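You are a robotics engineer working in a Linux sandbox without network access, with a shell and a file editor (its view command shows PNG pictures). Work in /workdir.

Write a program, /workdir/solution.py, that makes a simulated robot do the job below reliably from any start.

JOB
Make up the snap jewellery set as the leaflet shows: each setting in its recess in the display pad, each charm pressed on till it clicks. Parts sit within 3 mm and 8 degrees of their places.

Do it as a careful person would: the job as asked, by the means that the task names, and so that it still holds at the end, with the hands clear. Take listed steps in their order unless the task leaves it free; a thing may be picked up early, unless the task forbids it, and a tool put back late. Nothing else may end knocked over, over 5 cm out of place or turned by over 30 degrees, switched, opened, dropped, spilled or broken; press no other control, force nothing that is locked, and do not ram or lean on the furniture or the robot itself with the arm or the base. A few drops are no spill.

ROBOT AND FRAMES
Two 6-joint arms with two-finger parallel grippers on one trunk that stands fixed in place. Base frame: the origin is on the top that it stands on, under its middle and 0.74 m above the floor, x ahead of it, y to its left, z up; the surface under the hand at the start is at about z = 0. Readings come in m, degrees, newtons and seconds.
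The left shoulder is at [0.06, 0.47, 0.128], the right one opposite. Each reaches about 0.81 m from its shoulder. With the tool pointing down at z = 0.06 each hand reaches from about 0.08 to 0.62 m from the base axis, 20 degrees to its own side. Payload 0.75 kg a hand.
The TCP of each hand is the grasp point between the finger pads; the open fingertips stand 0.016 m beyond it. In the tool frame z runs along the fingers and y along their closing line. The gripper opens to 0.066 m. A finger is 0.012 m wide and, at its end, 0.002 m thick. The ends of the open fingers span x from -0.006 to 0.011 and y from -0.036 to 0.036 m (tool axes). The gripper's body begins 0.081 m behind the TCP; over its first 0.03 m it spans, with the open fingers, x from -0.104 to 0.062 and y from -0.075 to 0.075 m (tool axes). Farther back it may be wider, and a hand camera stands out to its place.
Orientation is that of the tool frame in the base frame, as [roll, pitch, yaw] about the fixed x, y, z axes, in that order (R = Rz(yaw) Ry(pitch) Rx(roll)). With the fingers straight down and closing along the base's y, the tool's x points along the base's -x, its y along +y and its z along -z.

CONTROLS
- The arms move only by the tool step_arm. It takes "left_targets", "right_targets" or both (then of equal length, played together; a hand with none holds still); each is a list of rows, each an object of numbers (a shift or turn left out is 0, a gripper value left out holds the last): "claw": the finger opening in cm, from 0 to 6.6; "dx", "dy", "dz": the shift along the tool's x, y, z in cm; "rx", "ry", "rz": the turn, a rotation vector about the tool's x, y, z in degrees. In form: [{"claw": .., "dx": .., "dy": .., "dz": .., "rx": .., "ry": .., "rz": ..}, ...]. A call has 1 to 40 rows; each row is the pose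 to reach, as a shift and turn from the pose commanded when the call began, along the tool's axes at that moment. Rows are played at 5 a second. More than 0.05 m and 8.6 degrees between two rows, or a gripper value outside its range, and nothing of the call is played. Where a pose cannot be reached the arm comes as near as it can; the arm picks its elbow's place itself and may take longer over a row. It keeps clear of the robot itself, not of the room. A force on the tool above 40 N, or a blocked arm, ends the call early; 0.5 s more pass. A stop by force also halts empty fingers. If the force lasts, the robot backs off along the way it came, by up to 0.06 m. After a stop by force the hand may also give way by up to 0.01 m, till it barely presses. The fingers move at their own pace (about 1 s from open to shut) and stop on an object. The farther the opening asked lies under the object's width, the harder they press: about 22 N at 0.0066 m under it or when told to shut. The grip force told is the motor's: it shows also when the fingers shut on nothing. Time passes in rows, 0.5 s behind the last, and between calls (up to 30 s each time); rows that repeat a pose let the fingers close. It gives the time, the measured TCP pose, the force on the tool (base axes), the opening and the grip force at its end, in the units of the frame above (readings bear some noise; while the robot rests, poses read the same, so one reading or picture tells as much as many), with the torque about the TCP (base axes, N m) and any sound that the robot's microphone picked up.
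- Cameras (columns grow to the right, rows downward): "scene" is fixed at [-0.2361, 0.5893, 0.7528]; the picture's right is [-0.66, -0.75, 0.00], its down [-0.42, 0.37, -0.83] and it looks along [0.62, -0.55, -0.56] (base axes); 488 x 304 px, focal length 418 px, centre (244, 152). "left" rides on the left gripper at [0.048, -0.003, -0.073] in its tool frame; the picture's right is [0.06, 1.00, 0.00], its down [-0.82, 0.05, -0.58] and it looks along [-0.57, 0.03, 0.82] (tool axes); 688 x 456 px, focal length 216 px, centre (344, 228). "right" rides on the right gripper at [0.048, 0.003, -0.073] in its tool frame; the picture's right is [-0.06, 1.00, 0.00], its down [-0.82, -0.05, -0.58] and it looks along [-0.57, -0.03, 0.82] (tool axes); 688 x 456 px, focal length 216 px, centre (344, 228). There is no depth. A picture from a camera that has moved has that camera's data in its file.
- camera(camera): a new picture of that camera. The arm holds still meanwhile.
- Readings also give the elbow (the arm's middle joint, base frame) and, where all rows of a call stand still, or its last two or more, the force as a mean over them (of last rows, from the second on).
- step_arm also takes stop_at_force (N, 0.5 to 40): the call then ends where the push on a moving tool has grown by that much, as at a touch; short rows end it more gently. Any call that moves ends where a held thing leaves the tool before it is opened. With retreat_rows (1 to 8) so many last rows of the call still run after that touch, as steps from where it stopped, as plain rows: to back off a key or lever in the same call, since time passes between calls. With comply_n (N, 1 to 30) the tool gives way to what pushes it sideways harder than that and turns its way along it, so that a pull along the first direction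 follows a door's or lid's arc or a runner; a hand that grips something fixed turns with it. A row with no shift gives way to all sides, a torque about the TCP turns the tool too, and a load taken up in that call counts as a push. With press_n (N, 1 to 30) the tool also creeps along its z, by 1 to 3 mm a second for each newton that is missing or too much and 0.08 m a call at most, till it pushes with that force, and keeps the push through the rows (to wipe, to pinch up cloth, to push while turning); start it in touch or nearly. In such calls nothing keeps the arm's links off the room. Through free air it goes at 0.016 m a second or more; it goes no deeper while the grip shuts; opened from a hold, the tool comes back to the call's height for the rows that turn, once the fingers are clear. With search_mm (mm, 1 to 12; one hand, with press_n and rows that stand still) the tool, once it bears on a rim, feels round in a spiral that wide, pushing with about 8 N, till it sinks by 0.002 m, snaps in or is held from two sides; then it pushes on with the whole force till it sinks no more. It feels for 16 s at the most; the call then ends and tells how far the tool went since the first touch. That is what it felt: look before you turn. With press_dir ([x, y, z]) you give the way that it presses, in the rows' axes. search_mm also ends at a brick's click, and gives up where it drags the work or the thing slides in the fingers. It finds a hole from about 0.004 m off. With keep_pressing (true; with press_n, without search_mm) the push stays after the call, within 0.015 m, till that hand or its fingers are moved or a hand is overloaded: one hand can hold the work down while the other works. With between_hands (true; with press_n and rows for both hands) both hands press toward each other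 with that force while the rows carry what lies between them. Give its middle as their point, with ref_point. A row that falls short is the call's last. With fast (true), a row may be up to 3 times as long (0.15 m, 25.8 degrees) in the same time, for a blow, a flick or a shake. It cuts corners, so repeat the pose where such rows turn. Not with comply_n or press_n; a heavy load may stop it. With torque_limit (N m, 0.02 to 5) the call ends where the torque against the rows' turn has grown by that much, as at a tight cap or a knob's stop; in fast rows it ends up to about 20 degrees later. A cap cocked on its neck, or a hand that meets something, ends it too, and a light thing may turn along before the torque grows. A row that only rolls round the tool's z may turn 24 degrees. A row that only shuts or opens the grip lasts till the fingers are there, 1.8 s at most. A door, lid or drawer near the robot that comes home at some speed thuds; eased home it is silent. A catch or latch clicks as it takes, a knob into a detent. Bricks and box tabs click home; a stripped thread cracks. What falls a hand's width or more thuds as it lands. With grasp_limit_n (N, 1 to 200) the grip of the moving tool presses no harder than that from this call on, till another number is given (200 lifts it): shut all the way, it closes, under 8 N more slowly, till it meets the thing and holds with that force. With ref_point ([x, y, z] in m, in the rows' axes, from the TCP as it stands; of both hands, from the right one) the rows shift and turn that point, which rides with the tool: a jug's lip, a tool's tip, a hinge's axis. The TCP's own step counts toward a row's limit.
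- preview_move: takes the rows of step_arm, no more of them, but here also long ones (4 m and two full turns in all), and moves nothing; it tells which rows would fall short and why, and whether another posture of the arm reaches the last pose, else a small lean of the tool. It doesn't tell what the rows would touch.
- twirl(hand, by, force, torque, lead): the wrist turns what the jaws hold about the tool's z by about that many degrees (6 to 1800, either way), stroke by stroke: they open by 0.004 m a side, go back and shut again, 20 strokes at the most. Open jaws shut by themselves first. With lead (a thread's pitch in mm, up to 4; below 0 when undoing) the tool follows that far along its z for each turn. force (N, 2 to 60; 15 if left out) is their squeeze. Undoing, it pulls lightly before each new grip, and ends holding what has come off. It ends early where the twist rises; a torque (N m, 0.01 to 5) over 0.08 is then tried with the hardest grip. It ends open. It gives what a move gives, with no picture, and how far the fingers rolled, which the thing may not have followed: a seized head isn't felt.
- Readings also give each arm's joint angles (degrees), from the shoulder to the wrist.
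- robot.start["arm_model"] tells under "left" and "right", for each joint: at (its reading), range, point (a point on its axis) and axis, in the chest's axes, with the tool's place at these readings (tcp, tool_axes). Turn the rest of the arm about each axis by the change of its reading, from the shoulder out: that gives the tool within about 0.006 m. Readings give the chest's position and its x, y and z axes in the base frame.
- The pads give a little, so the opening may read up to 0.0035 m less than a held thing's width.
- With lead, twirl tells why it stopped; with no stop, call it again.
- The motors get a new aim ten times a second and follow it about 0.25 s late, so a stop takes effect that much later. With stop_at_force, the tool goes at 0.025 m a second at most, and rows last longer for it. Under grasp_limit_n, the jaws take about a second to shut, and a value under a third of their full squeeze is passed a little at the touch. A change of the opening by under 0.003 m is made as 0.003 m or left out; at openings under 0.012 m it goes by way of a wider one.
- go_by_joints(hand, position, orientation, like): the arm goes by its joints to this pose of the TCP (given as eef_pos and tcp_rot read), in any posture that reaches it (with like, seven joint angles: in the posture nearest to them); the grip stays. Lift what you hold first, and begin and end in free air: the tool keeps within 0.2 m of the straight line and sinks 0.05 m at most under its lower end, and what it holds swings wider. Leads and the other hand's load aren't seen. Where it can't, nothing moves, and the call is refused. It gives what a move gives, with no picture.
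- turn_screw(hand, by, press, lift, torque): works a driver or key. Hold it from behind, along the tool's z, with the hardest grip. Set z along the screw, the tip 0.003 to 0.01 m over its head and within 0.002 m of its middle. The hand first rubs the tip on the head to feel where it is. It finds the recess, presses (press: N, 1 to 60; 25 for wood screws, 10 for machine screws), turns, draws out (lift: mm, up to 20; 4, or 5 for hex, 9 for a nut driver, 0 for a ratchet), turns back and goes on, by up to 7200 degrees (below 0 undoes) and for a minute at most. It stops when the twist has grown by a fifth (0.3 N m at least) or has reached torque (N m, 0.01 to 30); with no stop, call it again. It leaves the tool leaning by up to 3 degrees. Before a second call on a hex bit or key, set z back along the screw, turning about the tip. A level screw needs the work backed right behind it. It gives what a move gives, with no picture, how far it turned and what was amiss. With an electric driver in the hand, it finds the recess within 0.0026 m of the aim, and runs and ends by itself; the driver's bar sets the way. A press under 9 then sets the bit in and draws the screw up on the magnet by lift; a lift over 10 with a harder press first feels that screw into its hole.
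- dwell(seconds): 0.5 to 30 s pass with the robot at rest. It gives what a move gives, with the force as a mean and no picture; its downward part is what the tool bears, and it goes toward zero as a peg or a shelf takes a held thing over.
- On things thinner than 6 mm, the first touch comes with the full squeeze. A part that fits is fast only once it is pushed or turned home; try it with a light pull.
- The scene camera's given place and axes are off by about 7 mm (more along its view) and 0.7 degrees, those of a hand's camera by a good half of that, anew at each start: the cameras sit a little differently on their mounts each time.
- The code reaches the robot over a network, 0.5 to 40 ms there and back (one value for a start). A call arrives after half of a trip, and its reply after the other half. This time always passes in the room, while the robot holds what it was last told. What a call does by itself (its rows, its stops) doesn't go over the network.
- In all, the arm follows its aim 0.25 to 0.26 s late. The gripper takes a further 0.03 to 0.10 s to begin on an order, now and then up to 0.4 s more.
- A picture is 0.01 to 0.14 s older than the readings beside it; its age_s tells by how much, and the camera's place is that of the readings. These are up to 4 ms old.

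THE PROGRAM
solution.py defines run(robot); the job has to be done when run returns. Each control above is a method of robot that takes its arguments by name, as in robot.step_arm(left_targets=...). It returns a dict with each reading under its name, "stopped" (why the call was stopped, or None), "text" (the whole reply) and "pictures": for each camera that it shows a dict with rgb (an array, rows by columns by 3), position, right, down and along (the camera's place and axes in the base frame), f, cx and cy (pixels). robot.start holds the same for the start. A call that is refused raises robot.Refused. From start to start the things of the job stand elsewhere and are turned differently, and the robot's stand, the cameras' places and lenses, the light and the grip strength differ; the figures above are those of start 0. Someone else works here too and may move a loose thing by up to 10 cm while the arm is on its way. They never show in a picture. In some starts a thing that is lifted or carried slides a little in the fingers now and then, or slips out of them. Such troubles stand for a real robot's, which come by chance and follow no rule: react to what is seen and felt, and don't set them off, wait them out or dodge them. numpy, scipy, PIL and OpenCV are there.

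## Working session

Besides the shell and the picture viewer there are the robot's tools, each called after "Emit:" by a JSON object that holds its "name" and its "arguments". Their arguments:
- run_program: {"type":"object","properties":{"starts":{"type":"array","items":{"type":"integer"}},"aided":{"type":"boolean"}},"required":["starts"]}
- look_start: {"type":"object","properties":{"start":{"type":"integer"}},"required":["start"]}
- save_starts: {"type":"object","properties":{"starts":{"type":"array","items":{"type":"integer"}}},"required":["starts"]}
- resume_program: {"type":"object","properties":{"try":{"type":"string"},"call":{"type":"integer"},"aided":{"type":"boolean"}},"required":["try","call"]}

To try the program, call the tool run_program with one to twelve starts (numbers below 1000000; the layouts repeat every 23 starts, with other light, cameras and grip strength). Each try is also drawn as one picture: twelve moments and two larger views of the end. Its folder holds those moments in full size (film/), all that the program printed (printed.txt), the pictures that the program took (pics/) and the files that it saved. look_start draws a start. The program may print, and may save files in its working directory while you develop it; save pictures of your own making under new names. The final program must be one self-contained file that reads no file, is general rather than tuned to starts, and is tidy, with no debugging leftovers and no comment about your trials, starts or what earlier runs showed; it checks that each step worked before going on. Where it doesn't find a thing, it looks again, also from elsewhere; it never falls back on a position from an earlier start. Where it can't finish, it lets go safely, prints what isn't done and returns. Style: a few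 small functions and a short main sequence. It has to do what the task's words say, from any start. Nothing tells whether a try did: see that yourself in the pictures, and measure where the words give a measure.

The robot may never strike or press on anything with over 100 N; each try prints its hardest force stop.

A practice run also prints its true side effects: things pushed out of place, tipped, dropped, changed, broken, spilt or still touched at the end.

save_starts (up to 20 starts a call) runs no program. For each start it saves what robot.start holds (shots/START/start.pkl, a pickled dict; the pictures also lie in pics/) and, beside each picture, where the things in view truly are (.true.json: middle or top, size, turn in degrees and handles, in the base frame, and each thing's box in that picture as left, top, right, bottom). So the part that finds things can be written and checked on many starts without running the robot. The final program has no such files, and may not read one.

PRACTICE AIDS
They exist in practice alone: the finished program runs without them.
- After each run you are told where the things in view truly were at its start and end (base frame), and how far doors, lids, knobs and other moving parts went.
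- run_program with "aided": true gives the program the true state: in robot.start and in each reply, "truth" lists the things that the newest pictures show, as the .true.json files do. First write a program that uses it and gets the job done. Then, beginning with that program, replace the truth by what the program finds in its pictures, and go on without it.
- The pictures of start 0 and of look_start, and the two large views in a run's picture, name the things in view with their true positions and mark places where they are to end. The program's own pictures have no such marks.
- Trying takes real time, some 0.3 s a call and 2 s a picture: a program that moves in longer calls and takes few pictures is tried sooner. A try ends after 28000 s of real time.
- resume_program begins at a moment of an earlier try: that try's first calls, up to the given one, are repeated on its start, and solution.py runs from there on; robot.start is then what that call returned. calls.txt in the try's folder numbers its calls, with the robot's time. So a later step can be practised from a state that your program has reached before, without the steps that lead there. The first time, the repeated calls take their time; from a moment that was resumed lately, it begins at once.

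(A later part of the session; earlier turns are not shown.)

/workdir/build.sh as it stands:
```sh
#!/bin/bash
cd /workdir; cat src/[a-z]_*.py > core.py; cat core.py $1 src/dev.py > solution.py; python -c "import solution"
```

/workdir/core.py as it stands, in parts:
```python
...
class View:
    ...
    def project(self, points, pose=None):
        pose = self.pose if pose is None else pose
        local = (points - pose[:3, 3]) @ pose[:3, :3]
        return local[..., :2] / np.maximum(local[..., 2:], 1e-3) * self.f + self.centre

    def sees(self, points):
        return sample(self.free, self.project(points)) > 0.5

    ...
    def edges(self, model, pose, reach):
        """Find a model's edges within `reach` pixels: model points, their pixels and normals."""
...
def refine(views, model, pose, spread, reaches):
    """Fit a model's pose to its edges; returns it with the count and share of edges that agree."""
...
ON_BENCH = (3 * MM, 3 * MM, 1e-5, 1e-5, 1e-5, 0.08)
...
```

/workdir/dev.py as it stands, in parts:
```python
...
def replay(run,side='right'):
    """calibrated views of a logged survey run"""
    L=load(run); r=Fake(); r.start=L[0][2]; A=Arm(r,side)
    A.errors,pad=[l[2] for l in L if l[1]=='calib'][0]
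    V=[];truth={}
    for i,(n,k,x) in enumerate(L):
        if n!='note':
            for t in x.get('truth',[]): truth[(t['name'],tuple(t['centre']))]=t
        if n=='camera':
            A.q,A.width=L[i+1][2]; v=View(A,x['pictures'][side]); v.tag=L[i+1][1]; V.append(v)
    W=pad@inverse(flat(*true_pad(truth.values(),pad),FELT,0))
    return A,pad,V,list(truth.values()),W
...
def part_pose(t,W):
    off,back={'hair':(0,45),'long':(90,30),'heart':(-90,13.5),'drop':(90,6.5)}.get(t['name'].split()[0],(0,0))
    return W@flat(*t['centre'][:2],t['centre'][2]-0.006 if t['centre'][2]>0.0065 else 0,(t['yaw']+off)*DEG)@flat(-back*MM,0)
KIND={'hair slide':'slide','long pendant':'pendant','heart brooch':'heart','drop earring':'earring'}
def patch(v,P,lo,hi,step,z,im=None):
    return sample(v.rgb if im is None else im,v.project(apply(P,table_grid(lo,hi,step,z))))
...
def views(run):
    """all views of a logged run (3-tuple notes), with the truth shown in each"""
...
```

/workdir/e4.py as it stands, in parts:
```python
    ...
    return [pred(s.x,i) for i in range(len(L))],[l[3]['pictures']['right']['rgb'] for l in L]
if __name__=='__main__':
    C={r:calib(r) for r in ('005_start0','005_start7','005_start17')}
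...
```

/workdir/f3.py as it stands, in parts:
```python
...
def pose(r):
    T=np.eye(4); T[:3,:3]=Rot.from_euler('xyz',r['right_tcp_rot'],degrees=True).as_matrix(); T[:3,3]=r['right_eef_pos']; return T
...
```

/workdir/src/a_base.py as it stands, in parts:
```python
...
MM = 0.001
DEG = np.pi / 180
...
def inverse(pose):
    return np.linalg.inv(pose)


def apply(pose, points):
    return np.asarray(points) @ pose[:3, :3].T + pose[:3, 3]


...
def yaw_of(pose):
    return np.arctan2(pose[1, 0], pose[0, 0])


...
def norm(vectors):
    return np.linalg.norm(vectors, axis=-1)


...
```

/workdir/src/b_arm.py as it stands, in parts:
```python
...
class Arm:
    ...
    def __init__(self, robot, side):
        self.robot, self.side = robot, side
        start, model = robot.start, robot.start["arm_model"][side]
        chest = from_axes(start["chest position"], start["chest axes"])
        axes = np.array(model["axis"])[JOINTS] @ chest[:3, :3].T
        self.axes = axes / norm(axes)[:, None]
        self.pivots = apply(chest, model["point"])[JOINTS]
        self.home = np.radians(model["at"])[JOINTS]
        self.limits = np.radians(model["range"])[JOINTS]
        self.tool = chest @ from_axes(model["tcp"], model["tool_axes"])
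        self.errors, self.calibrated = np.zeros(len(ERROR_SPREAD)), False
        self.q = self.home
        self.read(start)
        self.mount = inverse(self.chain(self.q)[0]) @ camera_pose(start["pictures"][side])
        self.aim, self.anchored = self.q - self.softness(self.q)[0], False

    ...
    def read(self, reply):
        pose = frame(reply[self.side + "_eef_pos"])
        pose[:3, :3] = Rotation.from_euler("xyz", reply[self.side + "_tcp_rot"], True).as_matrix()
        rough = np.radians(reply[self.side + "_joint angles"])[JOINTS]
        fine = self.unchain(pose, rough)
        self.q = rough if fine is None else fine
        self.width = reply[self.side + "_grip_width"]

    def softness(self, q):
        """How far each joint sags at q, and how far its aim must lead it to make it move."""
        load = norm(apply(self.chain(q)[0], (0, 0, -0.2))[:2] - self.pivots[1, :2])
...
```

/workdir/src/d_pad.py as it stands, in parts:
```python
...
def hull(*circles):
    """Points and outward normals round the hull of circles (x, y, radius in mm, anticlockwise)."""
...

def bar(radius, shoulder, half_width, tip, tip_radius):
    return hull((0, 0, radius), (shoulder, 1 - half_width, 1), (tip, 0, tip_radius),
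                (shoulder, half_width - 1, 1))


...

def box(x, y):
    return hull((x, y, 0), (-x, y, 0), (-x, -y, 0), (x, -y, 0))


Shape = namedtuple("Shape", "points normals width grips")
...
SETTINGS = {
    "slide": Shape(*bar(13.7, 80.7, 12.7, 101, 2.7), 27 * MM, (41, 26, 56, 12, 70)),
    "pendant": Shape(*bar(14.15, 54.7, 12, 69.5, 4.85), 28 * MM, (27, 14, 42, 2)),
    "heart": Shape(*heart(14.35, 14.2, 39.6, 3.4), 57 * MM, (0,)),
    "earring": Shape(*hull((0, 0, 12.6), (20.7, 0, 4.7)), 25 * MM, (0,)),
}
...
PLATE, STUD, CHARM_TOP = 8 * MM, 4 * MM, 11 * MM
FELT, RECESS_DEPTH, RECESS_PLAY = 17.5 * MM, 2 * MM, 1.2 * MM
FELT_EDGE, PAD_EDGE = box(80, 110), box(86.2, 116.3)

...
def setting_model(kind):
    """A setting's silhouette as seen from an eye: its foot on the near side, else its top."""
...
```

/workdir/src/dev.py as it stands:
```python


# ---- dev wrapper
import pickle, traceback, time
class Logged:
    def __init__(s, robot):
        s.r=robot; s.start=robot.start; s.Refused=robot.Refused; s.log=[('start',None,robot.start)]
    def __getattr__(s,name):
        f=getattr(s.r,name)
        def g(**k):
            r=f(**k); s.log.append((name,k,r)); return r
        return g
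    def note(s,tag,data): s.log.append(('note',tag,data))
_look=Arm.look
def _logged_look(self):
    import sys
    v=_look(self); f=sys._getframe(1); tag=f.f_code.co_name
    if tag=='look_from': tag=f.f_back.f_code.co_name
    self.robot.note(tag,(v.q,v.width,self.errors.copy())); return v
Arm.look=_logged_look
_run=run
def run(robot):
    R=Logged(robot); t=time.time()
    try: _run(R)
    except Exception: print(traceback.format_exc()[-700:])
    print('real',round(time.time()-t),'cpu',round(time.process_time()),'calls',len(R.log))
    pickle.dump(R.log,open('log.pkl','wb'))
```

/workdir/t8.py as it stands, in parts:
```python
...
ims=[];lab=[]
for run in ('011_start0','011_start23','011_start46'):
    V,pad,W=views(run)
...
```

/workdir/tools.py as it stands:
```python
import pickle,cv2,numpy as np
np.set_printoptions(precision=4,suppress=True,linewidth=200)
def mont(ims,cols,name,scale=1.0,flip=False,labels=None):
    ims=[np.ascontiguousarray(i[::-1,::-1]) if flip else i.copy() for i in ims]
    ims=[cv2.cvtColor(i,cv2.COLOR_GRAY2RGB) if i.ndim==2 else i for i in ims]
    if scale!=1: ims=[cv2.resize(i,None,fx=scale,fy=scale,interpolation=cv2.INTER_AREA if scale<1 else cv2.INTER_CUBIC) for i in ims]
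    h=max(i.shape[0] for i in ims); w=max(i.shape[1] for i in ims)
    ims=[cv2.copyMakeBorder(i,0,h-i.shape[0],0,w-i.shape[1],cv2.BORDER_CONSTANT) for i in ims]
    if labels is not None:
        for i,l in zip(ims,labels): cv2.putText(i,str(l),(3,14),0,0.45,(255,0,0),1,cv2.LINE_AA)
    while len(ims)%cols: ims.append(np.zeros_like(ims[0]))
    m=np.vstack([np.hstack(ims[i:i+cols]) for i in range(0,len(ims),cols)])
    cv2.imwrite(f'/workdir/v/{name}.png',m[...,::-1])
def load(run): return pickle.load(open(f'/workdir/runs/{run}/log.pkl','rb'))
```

View /workdir/v/a.png

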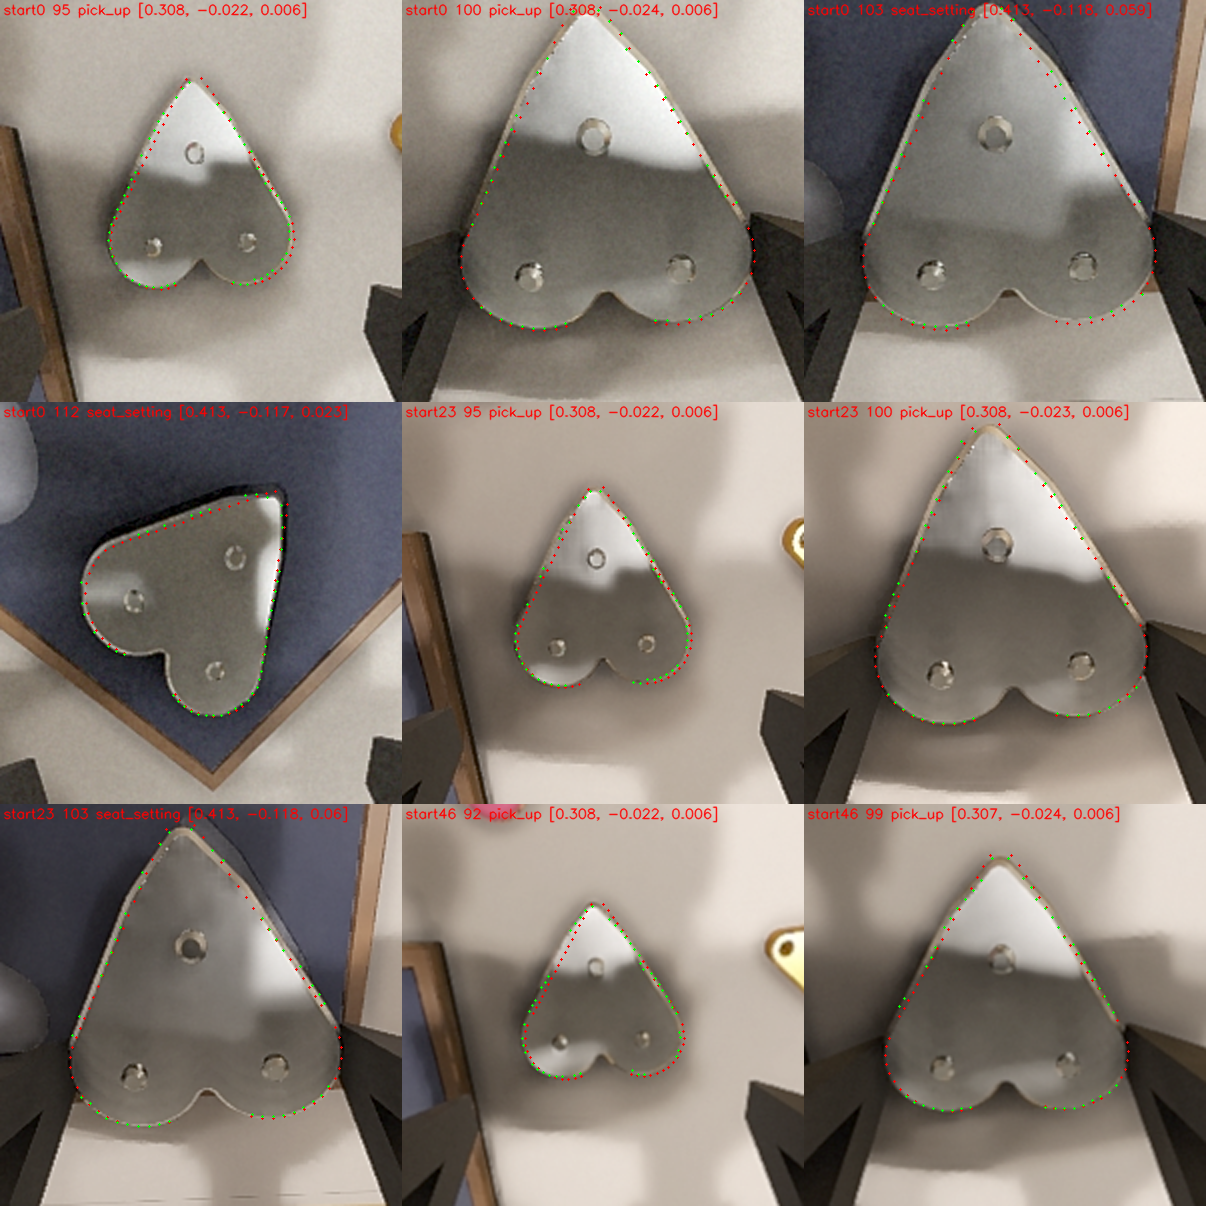

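```bash
cd /workdir && cat > t9.py <<'EOF'
from dev import *
ims=[]
def top(v,P,z,lo=(-20,-34),hi=(48,34),s=0.12):
    im=patch(v,P,np.array(lo)*MM,np.array(hi)*MM,s*MM,z); im=(255*(im/255)**0.7).astype(np.uint8).copy()
    for x in range(lo[0]//10*10+10,hi[0],10):
        for y in range(lo[1]//10*10+10,hi[1],10): cv2.drawMarker(im,(int(round((y-lo[1])/s)),int(round((x-lo[0])/s))),(0,0,255),0,7 if (x,y)!=(0,0) else 17)
    for p in SETTINGS['heart'].points/MM: cv2.circle(im,(int(round((p[1]-lo[1])/s)),int(round((p[0]-lo[0])/s))),1,(255,0,0),-1)
    return im
for run,calls in (('011_start0',(100,103,112)),('011_start23',(103,))):
    V,pad,W=views(run)
    for v in V:
        if v.call in calls:
            t=[t for t in v.truth if t['name']=='heart brooch'][0]; P=part_pose(t,W); ims.append(top(v,P,PLATE)); print(t)
mont(ims,2,'a')
EOF
python t9.py
```

```text
{'name': 'heart brooch', 'centre': [0.308, -0.024, 0.006], 'size': [0.058, 0.056, 0.012], 'yaw': -88.0, 'tilt': 0, 'foot_top_z': [0.0, 0.012]}
{'name': 'heart brooch', 'centre': [0.413, -0.118, 0.059], 'size': [0.058, 0.056, 0.012], 'yaw': -89.0, 'tilt': 1, 'foot_top_z': [0.052, 0.065]}
{'name': 'heart brooch', 'centre': [0.413, -0.117, 0.023], 'size': [0.058, 0.056, 0.012], 'yaw': -89.0, 'tilt': 4, 'foot_top_z': [0.014, 0.031]}
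{'name': 'heart brooch', 'centre': [0.413, -0.118, 0.06], 'size': [0.058, 0.056, 0.012], 'yaw': -89.0, 'tilt': 0, 'foot_top_z': [0.054, 0.066]}
```

View /workdir/v/a.png

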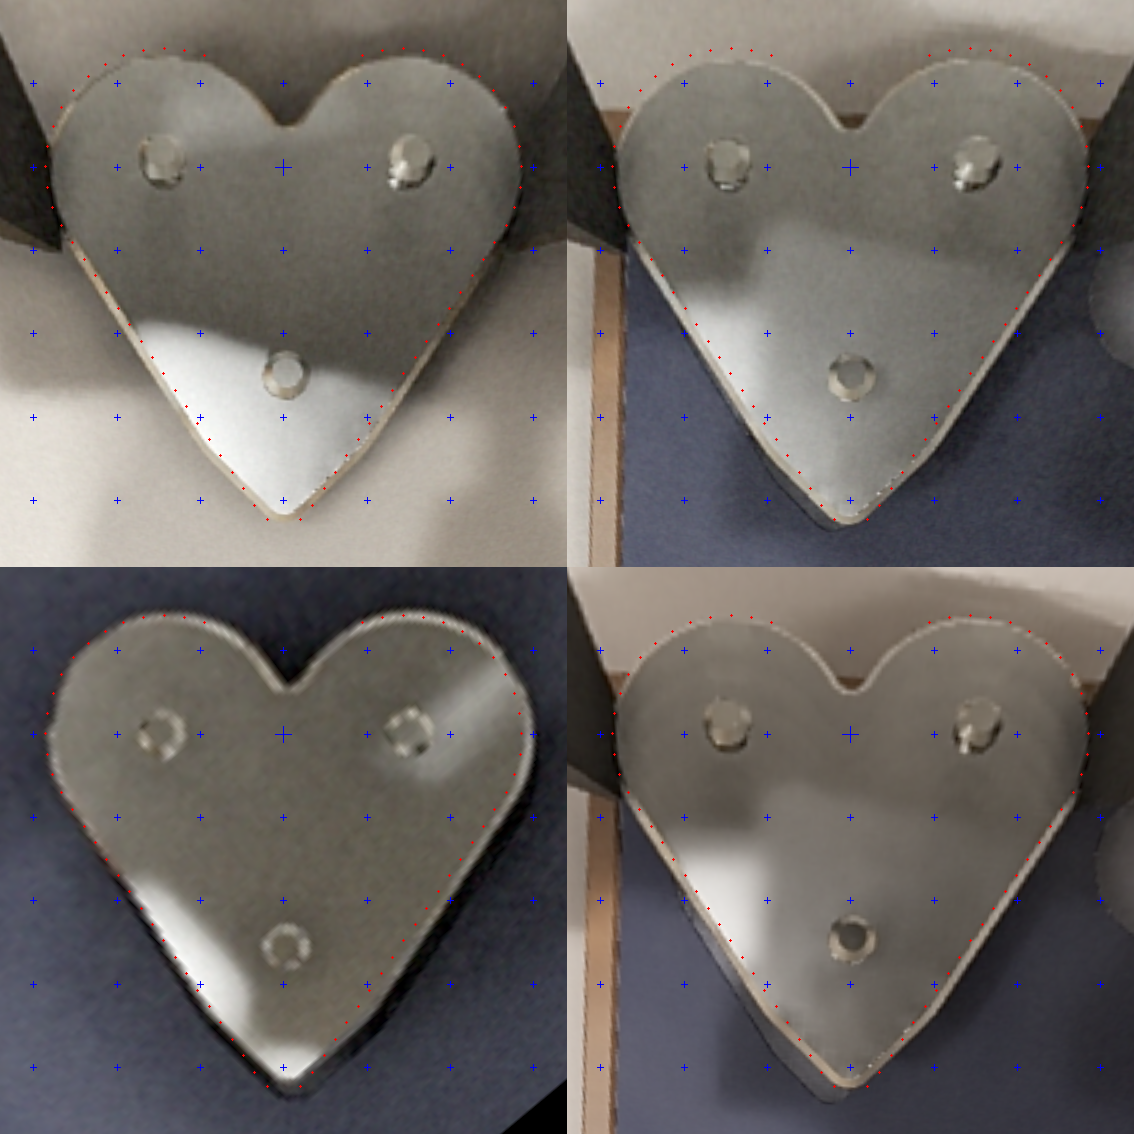

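```bash
cd /workdir && cat > t10.py <<'EOF'
from dev import *
V,pad,W=views('011_start0'); ims=[];lab=[]
for v in V:
    if v.call>112:
        c=v.project(apply(v.tcp,(0.005,0,0.012))).round()
        im=cv2.getRectSubPix(v.rgb,(160,160),tuple(map(float,c-(0,25)))).astype(np.uint8); ims.append(im); lab.append(f'{v.call} {v.tag}')
mont(ims,4,'a',2,labels=lab)
S={}
for v in V:
    for t in v.truth: S[t['name']]=(t['size'],t['foot_top_z'])
print(S)
EOF
python t10.py
```

```text
{'hair slide': ([0.118, 0.028, 0.012], [0.0, 0.012]), 'long pendant': ([0.029, 0.089, 0.012], [0.015, 0.027]), 'heart brooch': ([0.058, 0.056, 0.012], [0.014, 0.031]), 'drop earring': ([0.026, 0.039, 0.012], [0.0, 0.012]), 'pink snap charm': ([0.018, 0.018, 0.011], [0.0, 0.011]), 'white snap charm': ([0.018, 0.018, 0.011], [0.0, 0.011]), 'blue snap charm': ([0.018, 0.018, 0.011], [0.0, 0.011]), 'green snap charm': ([0.018, 0.018, 0.011], [0.064, 0.075]), 'yellow snap charm': ([0.018, 0.018, 0.011], [0.0, 0.011]), 'moulding base plate': ([0.192, 0.124, 0.066], [0.0, 0.066]), 'display pad': ([0.232, 0.172, 0.018], [0.0, 0.019]), 'jewellery set leaflet': ([0.42, 0.193, 0.265], [0.0, 0.265]), 'mould box leaflet': ([0.42, 0.193, 0.265], [0.0, 0.265]), 'hexagon master': ([0.027, 0.023, 0.012], [0.0, 0.012]), 'corner post': ([0.02, 0.02, 0.044], [0.0, 0.044]), 'long wall': ([0.103, 0.004, 0.036], [0.006, 0.042]), 'short wall': ([0.075, 0.004, 0.036], [0.006, 0.042]), 'teardrop master': ([0.021, 0.029, 0.012], [0.0, 0.012]), 'wall rack': ([0.112, 0.116, 0.015], [0.0, 0.015])}
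```

View /workdir/v/a.png

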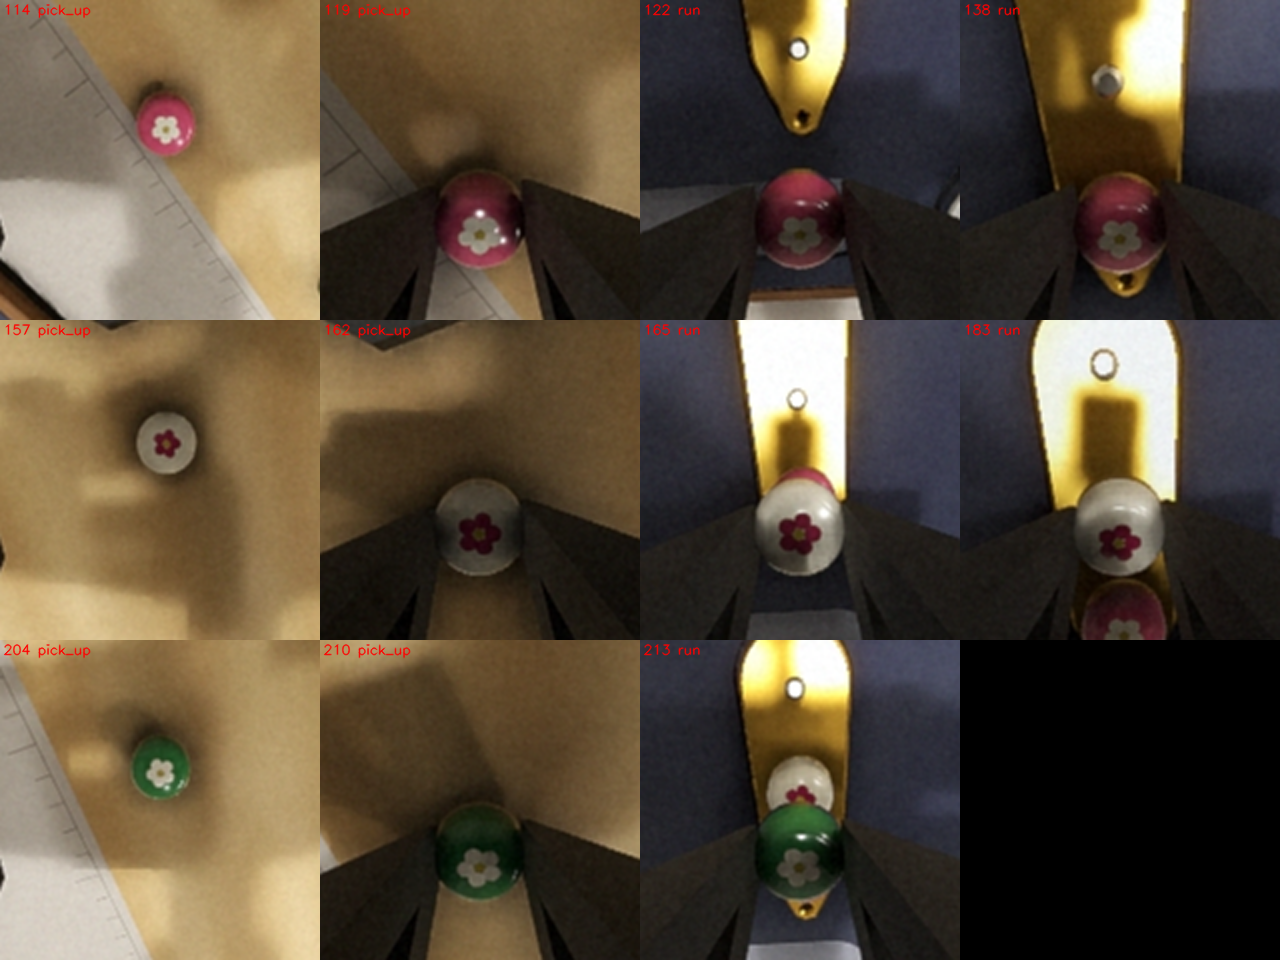

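```bash
cd /workdir && cat > fitshape.py <<'EOF'
from dev import *
import sys
from scipy.optimize import least_squares
ANG=np.linspace(0,2*np.pi,720,endpoint=False); N=np.c_[np.cos(ANG),np.sin(ANG)]
def circles(kind,p):
    if kind=='heart': return [(0,p[0],p[1]),(p[2],0,p[3]),(24.8,0,p[4])]
    if kind=='earring': return [(0,0,p[0]),(p[1],0,p[2])]
    n={'slide':78,'pendant':52}[kind]
    return [(0,0,p[0]),(n,0,p[1]),(p[2],0,p[3])]
P0={'heart':[14.35,14.2,39.6,3,13],'earring':[12.6,20.7,4.7],'slide':[13.7,13,101,2.7],'pendant':[14.15,12.5,69.5,4.85]}
def shape(kind,p):
    c=circles(kind,p)
    if kind=='heart':
        pts,nr=hull((0,-p[0],p[1]),(24.8,0,p[4]),(p[2],0,p[3]),(24.8,0,p[4]),(0,p[0],p[1])); k=(np.abs(pts[:,1])>p[0]*MM*0.8)|(pts[:,0]>0); return pts[k],nr[k]
    if kind=='earring': return hull(*c)
    return hull(c[0],c[1],c[2],c[1])
def sd(kind,p,xy):
    c=np.array(circles(kind,p)); xy=xy.copy()
    if kind=='heart': xy[:,1]=abs(xy[:,1])
    return (xy@N.T-(c[:,:2]@N.T+c[:,2:]).max(0)).max(1)
if __name__=='__main__':
    obs={k:[] for k in P0}
    for run in sys.argv[1:]:
        V,pad,W=views(run)
        for v in V:
            if v.arm.side!='right' or v.tag in('calibrate','survey','set_up'): continue
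            for t in v.truth:
                k=KIND.get(t['name'])
                if k and t['tilt']<=1 and t['foot_top_z'][0]<0.017:
                    P=part_pose(t,W); P[2,3]=0 if t['centre'][2]<0.01 else FELT-RECESS_DEPTH
                    if norm(apply(P,SETTINGS[k].points.mean(0))-v.pose[:3,3])<0.2 and v.sees(apply(P,SETTINGS[k].points)).mean()>.6: obs[k].append((v,P))
    for k in P0:
        O=obs[k][::len(obs[k])//40+1]; p=np.array(P0[k]+[0.8,7.3],float); print(k,len(O))
        if len(O)<3: continue
        for it in range(4):
            pts,nr=shape(k,p)
            def model(eye):
                near=((eye-pts)*nr).sum(1,keepdims=True)>0
                return pts+np.where(near,p[-2],p[-1])*(0,0,MM),nr,0*nr
            E=[];sh=[]
            for v,P in O:
                P,n,s=refine([v],model,P,ON_BENCH,(4,3,2)); sh.append(s); e=v.edges(model,P,2)
                C=inverse(P)@v.pose; d=np.c_[(e[1]-v.centre)/v.f,np.ones(len(e[1]))]@C[:3,:3].T
                E.append((C[:3,3]/MM,d/d[:,2:],e[0][:,2]<4*MM))
            def res(x):
                out=[]
                for i,(c,d,near) in enumerate(E):
                    z=np.where(near,x[len(p)-2],x[len(p)-1]); xy=(c+d*(z-c[2])[:,None]); u=x[len(p)+3*i:][:3]
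                    xy=xy[:,:2]+u[:2]+u[2]/30*xy[:,1::-1]*(-1,1); out.append(sd(k,x,xy)); out.append(u*0.1)
                out.append((x[len(p)-2:len(p)]-(0.8,7.3))*0.5)
                return np.concatenate(out)
            r=least_squares(res,np.r_[p,np.zeros(3*len(E))],loss='soft_l1',f_scale=0.2,max_nfev=8); p=r.x[:len(p)]
            print('  ',p.round(2),'share',np.mean(sh).round(2),np.min(sh).round(2),'med',np.median(abs(r.fun)).round(3))
EOF
time python fitshape.py 011_start0 011_start23 011_start46 2>&1 | grep -v Warn
```

```text
heart 6
   [14.13 13.91 39.02  2.59 12.6   0.46  8.51] share 0.59 0.52 med 0.135
   [13.85 13.92 38.18  2.65 12.21  0.97  9.2 ] share 0.65 0.51 med 0.108
   [13.92 13.94 38.36  2.48 12.26  0.96  8.78] share 0.7 0.55 med 0.108
   [14.27 13.78 38.62  2.5  12.47  0.88  7.97] share 0.65 0.49 med 0.093
earring 6
   [12.43 21.07  3.88  1.77  8.79] share 0.56 0.5 med 0.085
   [12.2  20.87  4.03  1.04  8.64] share 0.51 0.22 med 0.094
   [12.15 20.79  3.82  0.72  8.78] share 0.62 0.51 med 0.095
   [12.09 20.45  4.22  0.96  8.64] share 0.57 0.44 med 0.08
slide 0
pendant 14
   [14.17 12.53 70.02  4.89  1.1   6.57] share 0.69 0.42 med 0.133
   [14.16 12.57 70.36  4.91  0.86  6.13] share 0.68 0.37 med 0.141
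   [14.17 12.56 70.63  4.82  1.03  6.04] share 0.69 0.38 med 0.148
   [14.18 12.59 70.67  4.84  2.12  5.92] share 0.68 0.38 med 0.146
real	0m11.255s
user	0m10.942s
sys	0m1.465s
```

```bash
cd /workdir && cat > t11.py <<'EOF'
from dev import *
L=load('011_start0')
for n,k,r in L:
    if n!='note' and 'heard' in r['text']: print({a:b for a,b in r.items() if a not in('pictures','truth')}); break
print(L[0][2]['arm_model']['right']['range'])
EOF
python t11.py; cat lay.py | head -30; ls shots | tr '\n' ' '
```

```text
{'stopped': None, 'text': "clock: 214.7\nleft_eef_pos: [0.3874, 0.4703, 0.2075]\nleft_tcp_rot: [179.9, 0.4, -179.9]\nleft_contact_force: [0.4, 0.0, 0.0]\nleft_mean force: [0.26, -0.19, 0.01]\nleft_torque: [0.01, 0.03, 0.03]\nleft_grip_width: 0.066\nleft_grip_force: 0.0\nleft_joint angles: [0.0, -6.1, 0.0, 101.0, -0.1, 84.8, 0.1]\nleft_elbow: [0.0871, 0.4698, 0.433]\nright_eef_pos: [0.3763, -0.1909, 0.0415]\nright_tcp_rot: [-178.8, 0.3, 177.4]\nright_contact_force: [0.0, -0.3, 15.1]\nright_mean force: [-0.06, -0.03, 15.57]\nright_torque: [0.05, -0.04, 0.02]\nright_grip_width: 0.0168\nright_grip_force: 22.3\nright_joint angles: [41.9, 20.8, 0.0, 98.4, -1.2, 61.5, 45.1]\nright_elbow: [0.1811, -0.362, 0.3868]\nright joints allow a turn about the tool's z of: [130.0, -220.0]\nchest position: [0.0, 0.0, 0.1281]\nchest axes: [[1.0, 0.0, 0.0002], [0.0, 1.0, -0.0001], [-0.0002, 0.0001, 1.0]]\nheard: snap", 'clock': 214.7, 'left_eef_pos': [0.3874, 0.4703, 0.2075], 'left_tcp_rot': [179.9, 0.4, -179.9], 'left_contact_force': [0.4, 0.0, 0.0], 'left_mean force': [0.26, -0.19, 0.01], 'left_torque': [0.01, 0.03, 0.03], 'left_grip_width': 0.066, 'left_grip_force': 0.0, 'left_joint angles': [0.0, -6.1, 0.0, 101.0, -0.1, 84.8, 0.1], 'left_elbow': [0.0871, 0.4698, 0.433], 'right_eef_pos':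 [0.3763, -0.1909, 0.0415], 'right_tcp_rot': [-178.8, 0.3, 177.4], 'right_contact_force': [0.0, -0.3, 15.1], 'right_mean force': [-0.06, -0.03, 15.57], 'right_torque': [0.05, -0.04, 0.02], 'right_grip_width': 0.0168, 'right_grip_force': 22.3, 'right_joint angles': [41.9, 20.8, 0.0, 98.4, -1.2, 61.5, 45.1], 'right_elbow': [0.1811, -0.362, 0.3868], "right joints allow a turn about the tool's z of": [130.0, -220.0], 'chest position': [0.0, 0.0, 0.1281], 'chest axes': [[1.0, 0.0, 0.0002], [0.0, 1.0, -0.0001], [-0.0002, 0.0001, 1.0]], 'heard': 'snap'}
[[-175.0, 175.0], [-104.0, 70.0], [0.0, 0.0], [2.0, 178.0], [-175.0, 175.0], [-105.0, 126.0], [-175.0, 175.0]]
import pickle,json,numpy as np
for s in range(26):
    d=pickle.load(open(f'shots/{s}/start.pkl','rb'))
    t=json.load(open(f'shots/{s}/pics/000_scene.true.json'))['things']
    names={}
    for f in ('scene','right','left'):
        for x in json.load(open(f'shots/{s}/pics/000_{f}.true.json'))['things']:
            names[(x['name'],tuple(x['centre']))]=x
    am=d['arm_model']
    print(s,len(names),'shR',am['right']['point'][1],'shL',am['left']['point'][1],'chest',d['chest position'],'R',d['right_eef_pos'],'L',d['left_eef_pos'],'f',d['pictures']['right']['f'],d['pictures']['right']['rgb'].shape,d['pictures']['scene']['rgb'].shape)
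    print('    ',' '.join(f"{x['name'].split()[0]}({x['centre'][0]:.2f},{x['centre'][1]:.2f}"+(f",{x['yaw']:.0f})" if 'charm' not in x['name'] else ')') for x in names.values()))
0 1 10 11 12 13 14 15 16 17 18 19 2 20 21 22 23 24 25 3 4 5 6 7 8 9 
```

```bash
cd /workdir && python - <<'EOF'
import re
def sub(f,a,b):
    s=open(f).read(); assert s.count(a)==1,(f,a,s.count(a)); open(f,'w').write(s.replace(a,b))
s=open('src/d_pad.py').read()
i=s.index('def bar('); j=s.index('def box(')
s=s[:i]+'''def mirrored(*circles):
    """A symmetric outline, from circles whose hull gives its half with positive y."""
    points, normals = hull(*circles)
    keep = (points[:, 1] > 0) & (normals[:, 1] > -0.6)
    return tuple(np.vstack([half[keep], half[keep] * (1, -1, 1)]) for half in (points, normals))


'''+s[j:]
i=s.index('    "slide": Shape'); j=s.index('}\nCHARM =')
s=s[:i]+'''    "slide": Shape(*mirrored((0, 0, 13.7), (101, 0, 2.7), (78, 0, 12.9)), 27 * MM,
                   (41, 26, 56, 12, 70)),
    "pendant": Shape(*mirrored((0, 0, 14.15), (69.7, 0, 4.85), (52, 0, 12.55)), 28 * MM,
                     (27, 14, 42, 2)),
    "heart": Shape(*mirrored((0, 14.4, 14.1), (39.4, 0, 2.8), (24.8, 0, 12.9)), 57 * MM, (0,)),
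    "earring": Shape(*mirrored((0, 0, 12.6), (20.7, 0, 4.7)), 25 * MM, (0,)),
'''+s[j:]
s=s.replace('FELT_EDGE, PAD_EDGE = box(80, 110), box(86.2, 116.3)','FELT_EDGE = box(80, 110)')
open('src/d_pad.py','w').write(s)
sub('src/b_arm.py','''        self.q = self.home
''','''        self.q, self.load, self.snapped = self.home, None, False
''')
sub('src/b_arm.py','''        self.width = reply[self.side + "_grip_width"]
''','''        self.width = reply[self.side + "_grip_width"]
        self.push = reply[self.side + "_contact_force"][2]
        self.snapped |= any(sound in str(reply.get("heard")) for sound in ("snap", "click"))
''')
EOF
./build.sh /dev/null 2>&1 | tail -1; cat > t12.py <<'EOF'
from dev import *
for run in ('011_start0','011_start23','011_start46'):
    V,pad,W=views(run)
    for v in V:
        if v.tag in('calibrate','survey','set_up') or v.arm.side!='right': continue
        for t in v.truth:
            k=KIND.get(t['name'])
            if k in('heart','pendant'):
                P=part_pose(t,W)
                if t['centre'][2]<0.03: P[2,3]=0 if t['centre'][2]<0.01 else 0.0155
                if norm((P-v.tcp)[:2,3])<0.05 and v.tag!='run':
                    Q,n,s=refine([v],setting_model(k),P,ON_BENCH,(6,4,3,2)); d=inverse(P)@Q
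                    print(run,v.call,k,v.tag,t['centre'][2],n,round(s,2),(d[:2,3]/MM).round(1),round(yaw_of(d)/DEG,1))
EOF
python t12.py
```

```text
NameError: name 'run' is not defined
011_start0 77 pendant pick_up 0.006 55 0.67 [ 0.6 -1. ] 0.4
011_start0 82 pendant pick_up 0.006 21 0.33 [-0.5 -1. ] 0.7
011_start0 85 pendant seat_setting 0.063 44 0.67 [ 0.2 -1.1] 0.5
011_start0 95 heart pick_up 0.006 37 0.54 [-0.3  1. ] -0.4
011_start0 100 heart pick_up 0.006 32 0.58 [0.7 0.6] -0.7
011_start0 103 heart seat_setting 0.059 35 0.64 [ 1.2 -0.3] 0.4
011_start0 112 heart seat_setting 0.023 35 0.51 [-0.3 -0. ] 0.3
011_start23 78 pendant pick_up 0.006 58 0.71 [-0.1 -1.4] 0.3
011_start23 83 pendant pick_up 0.006 42 0.67 [ 0.9 -0.8] 0.6
011_start23 86 pendant seat_setting 0.063 44 0.69 [-0.3 -0.8] 0.1
011_start23 95 heart pick_up 0.006 41 0.6 [0.5 1.2] -0.8
011_start23 100 heart pick_up 0.006 42 0.75 [0.3 0.5] -0.7
011_start23 103 heart seat_setting 0.06 34 0.61 [ 0.5 -0.3] 0.8
011_start46 75 pendant pick_up 0.006 47 0.57 [-0.2 -2.3] 0.2
011_start46 80 pendant pick_up 0.006 26 0.43 [ 0.3 -1.4] 1.1
011_start46 83 pendant seat_setting 0.063 36 0.57 [-0.5 -1.1] 0.4
011_start46 92 heart pick_up 0.006 38 0.56 [0.7 1. ] -0.2
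011_start46 99 heart pick_up 0.006 30 0.55 [0.1 0.1] 1.0
```

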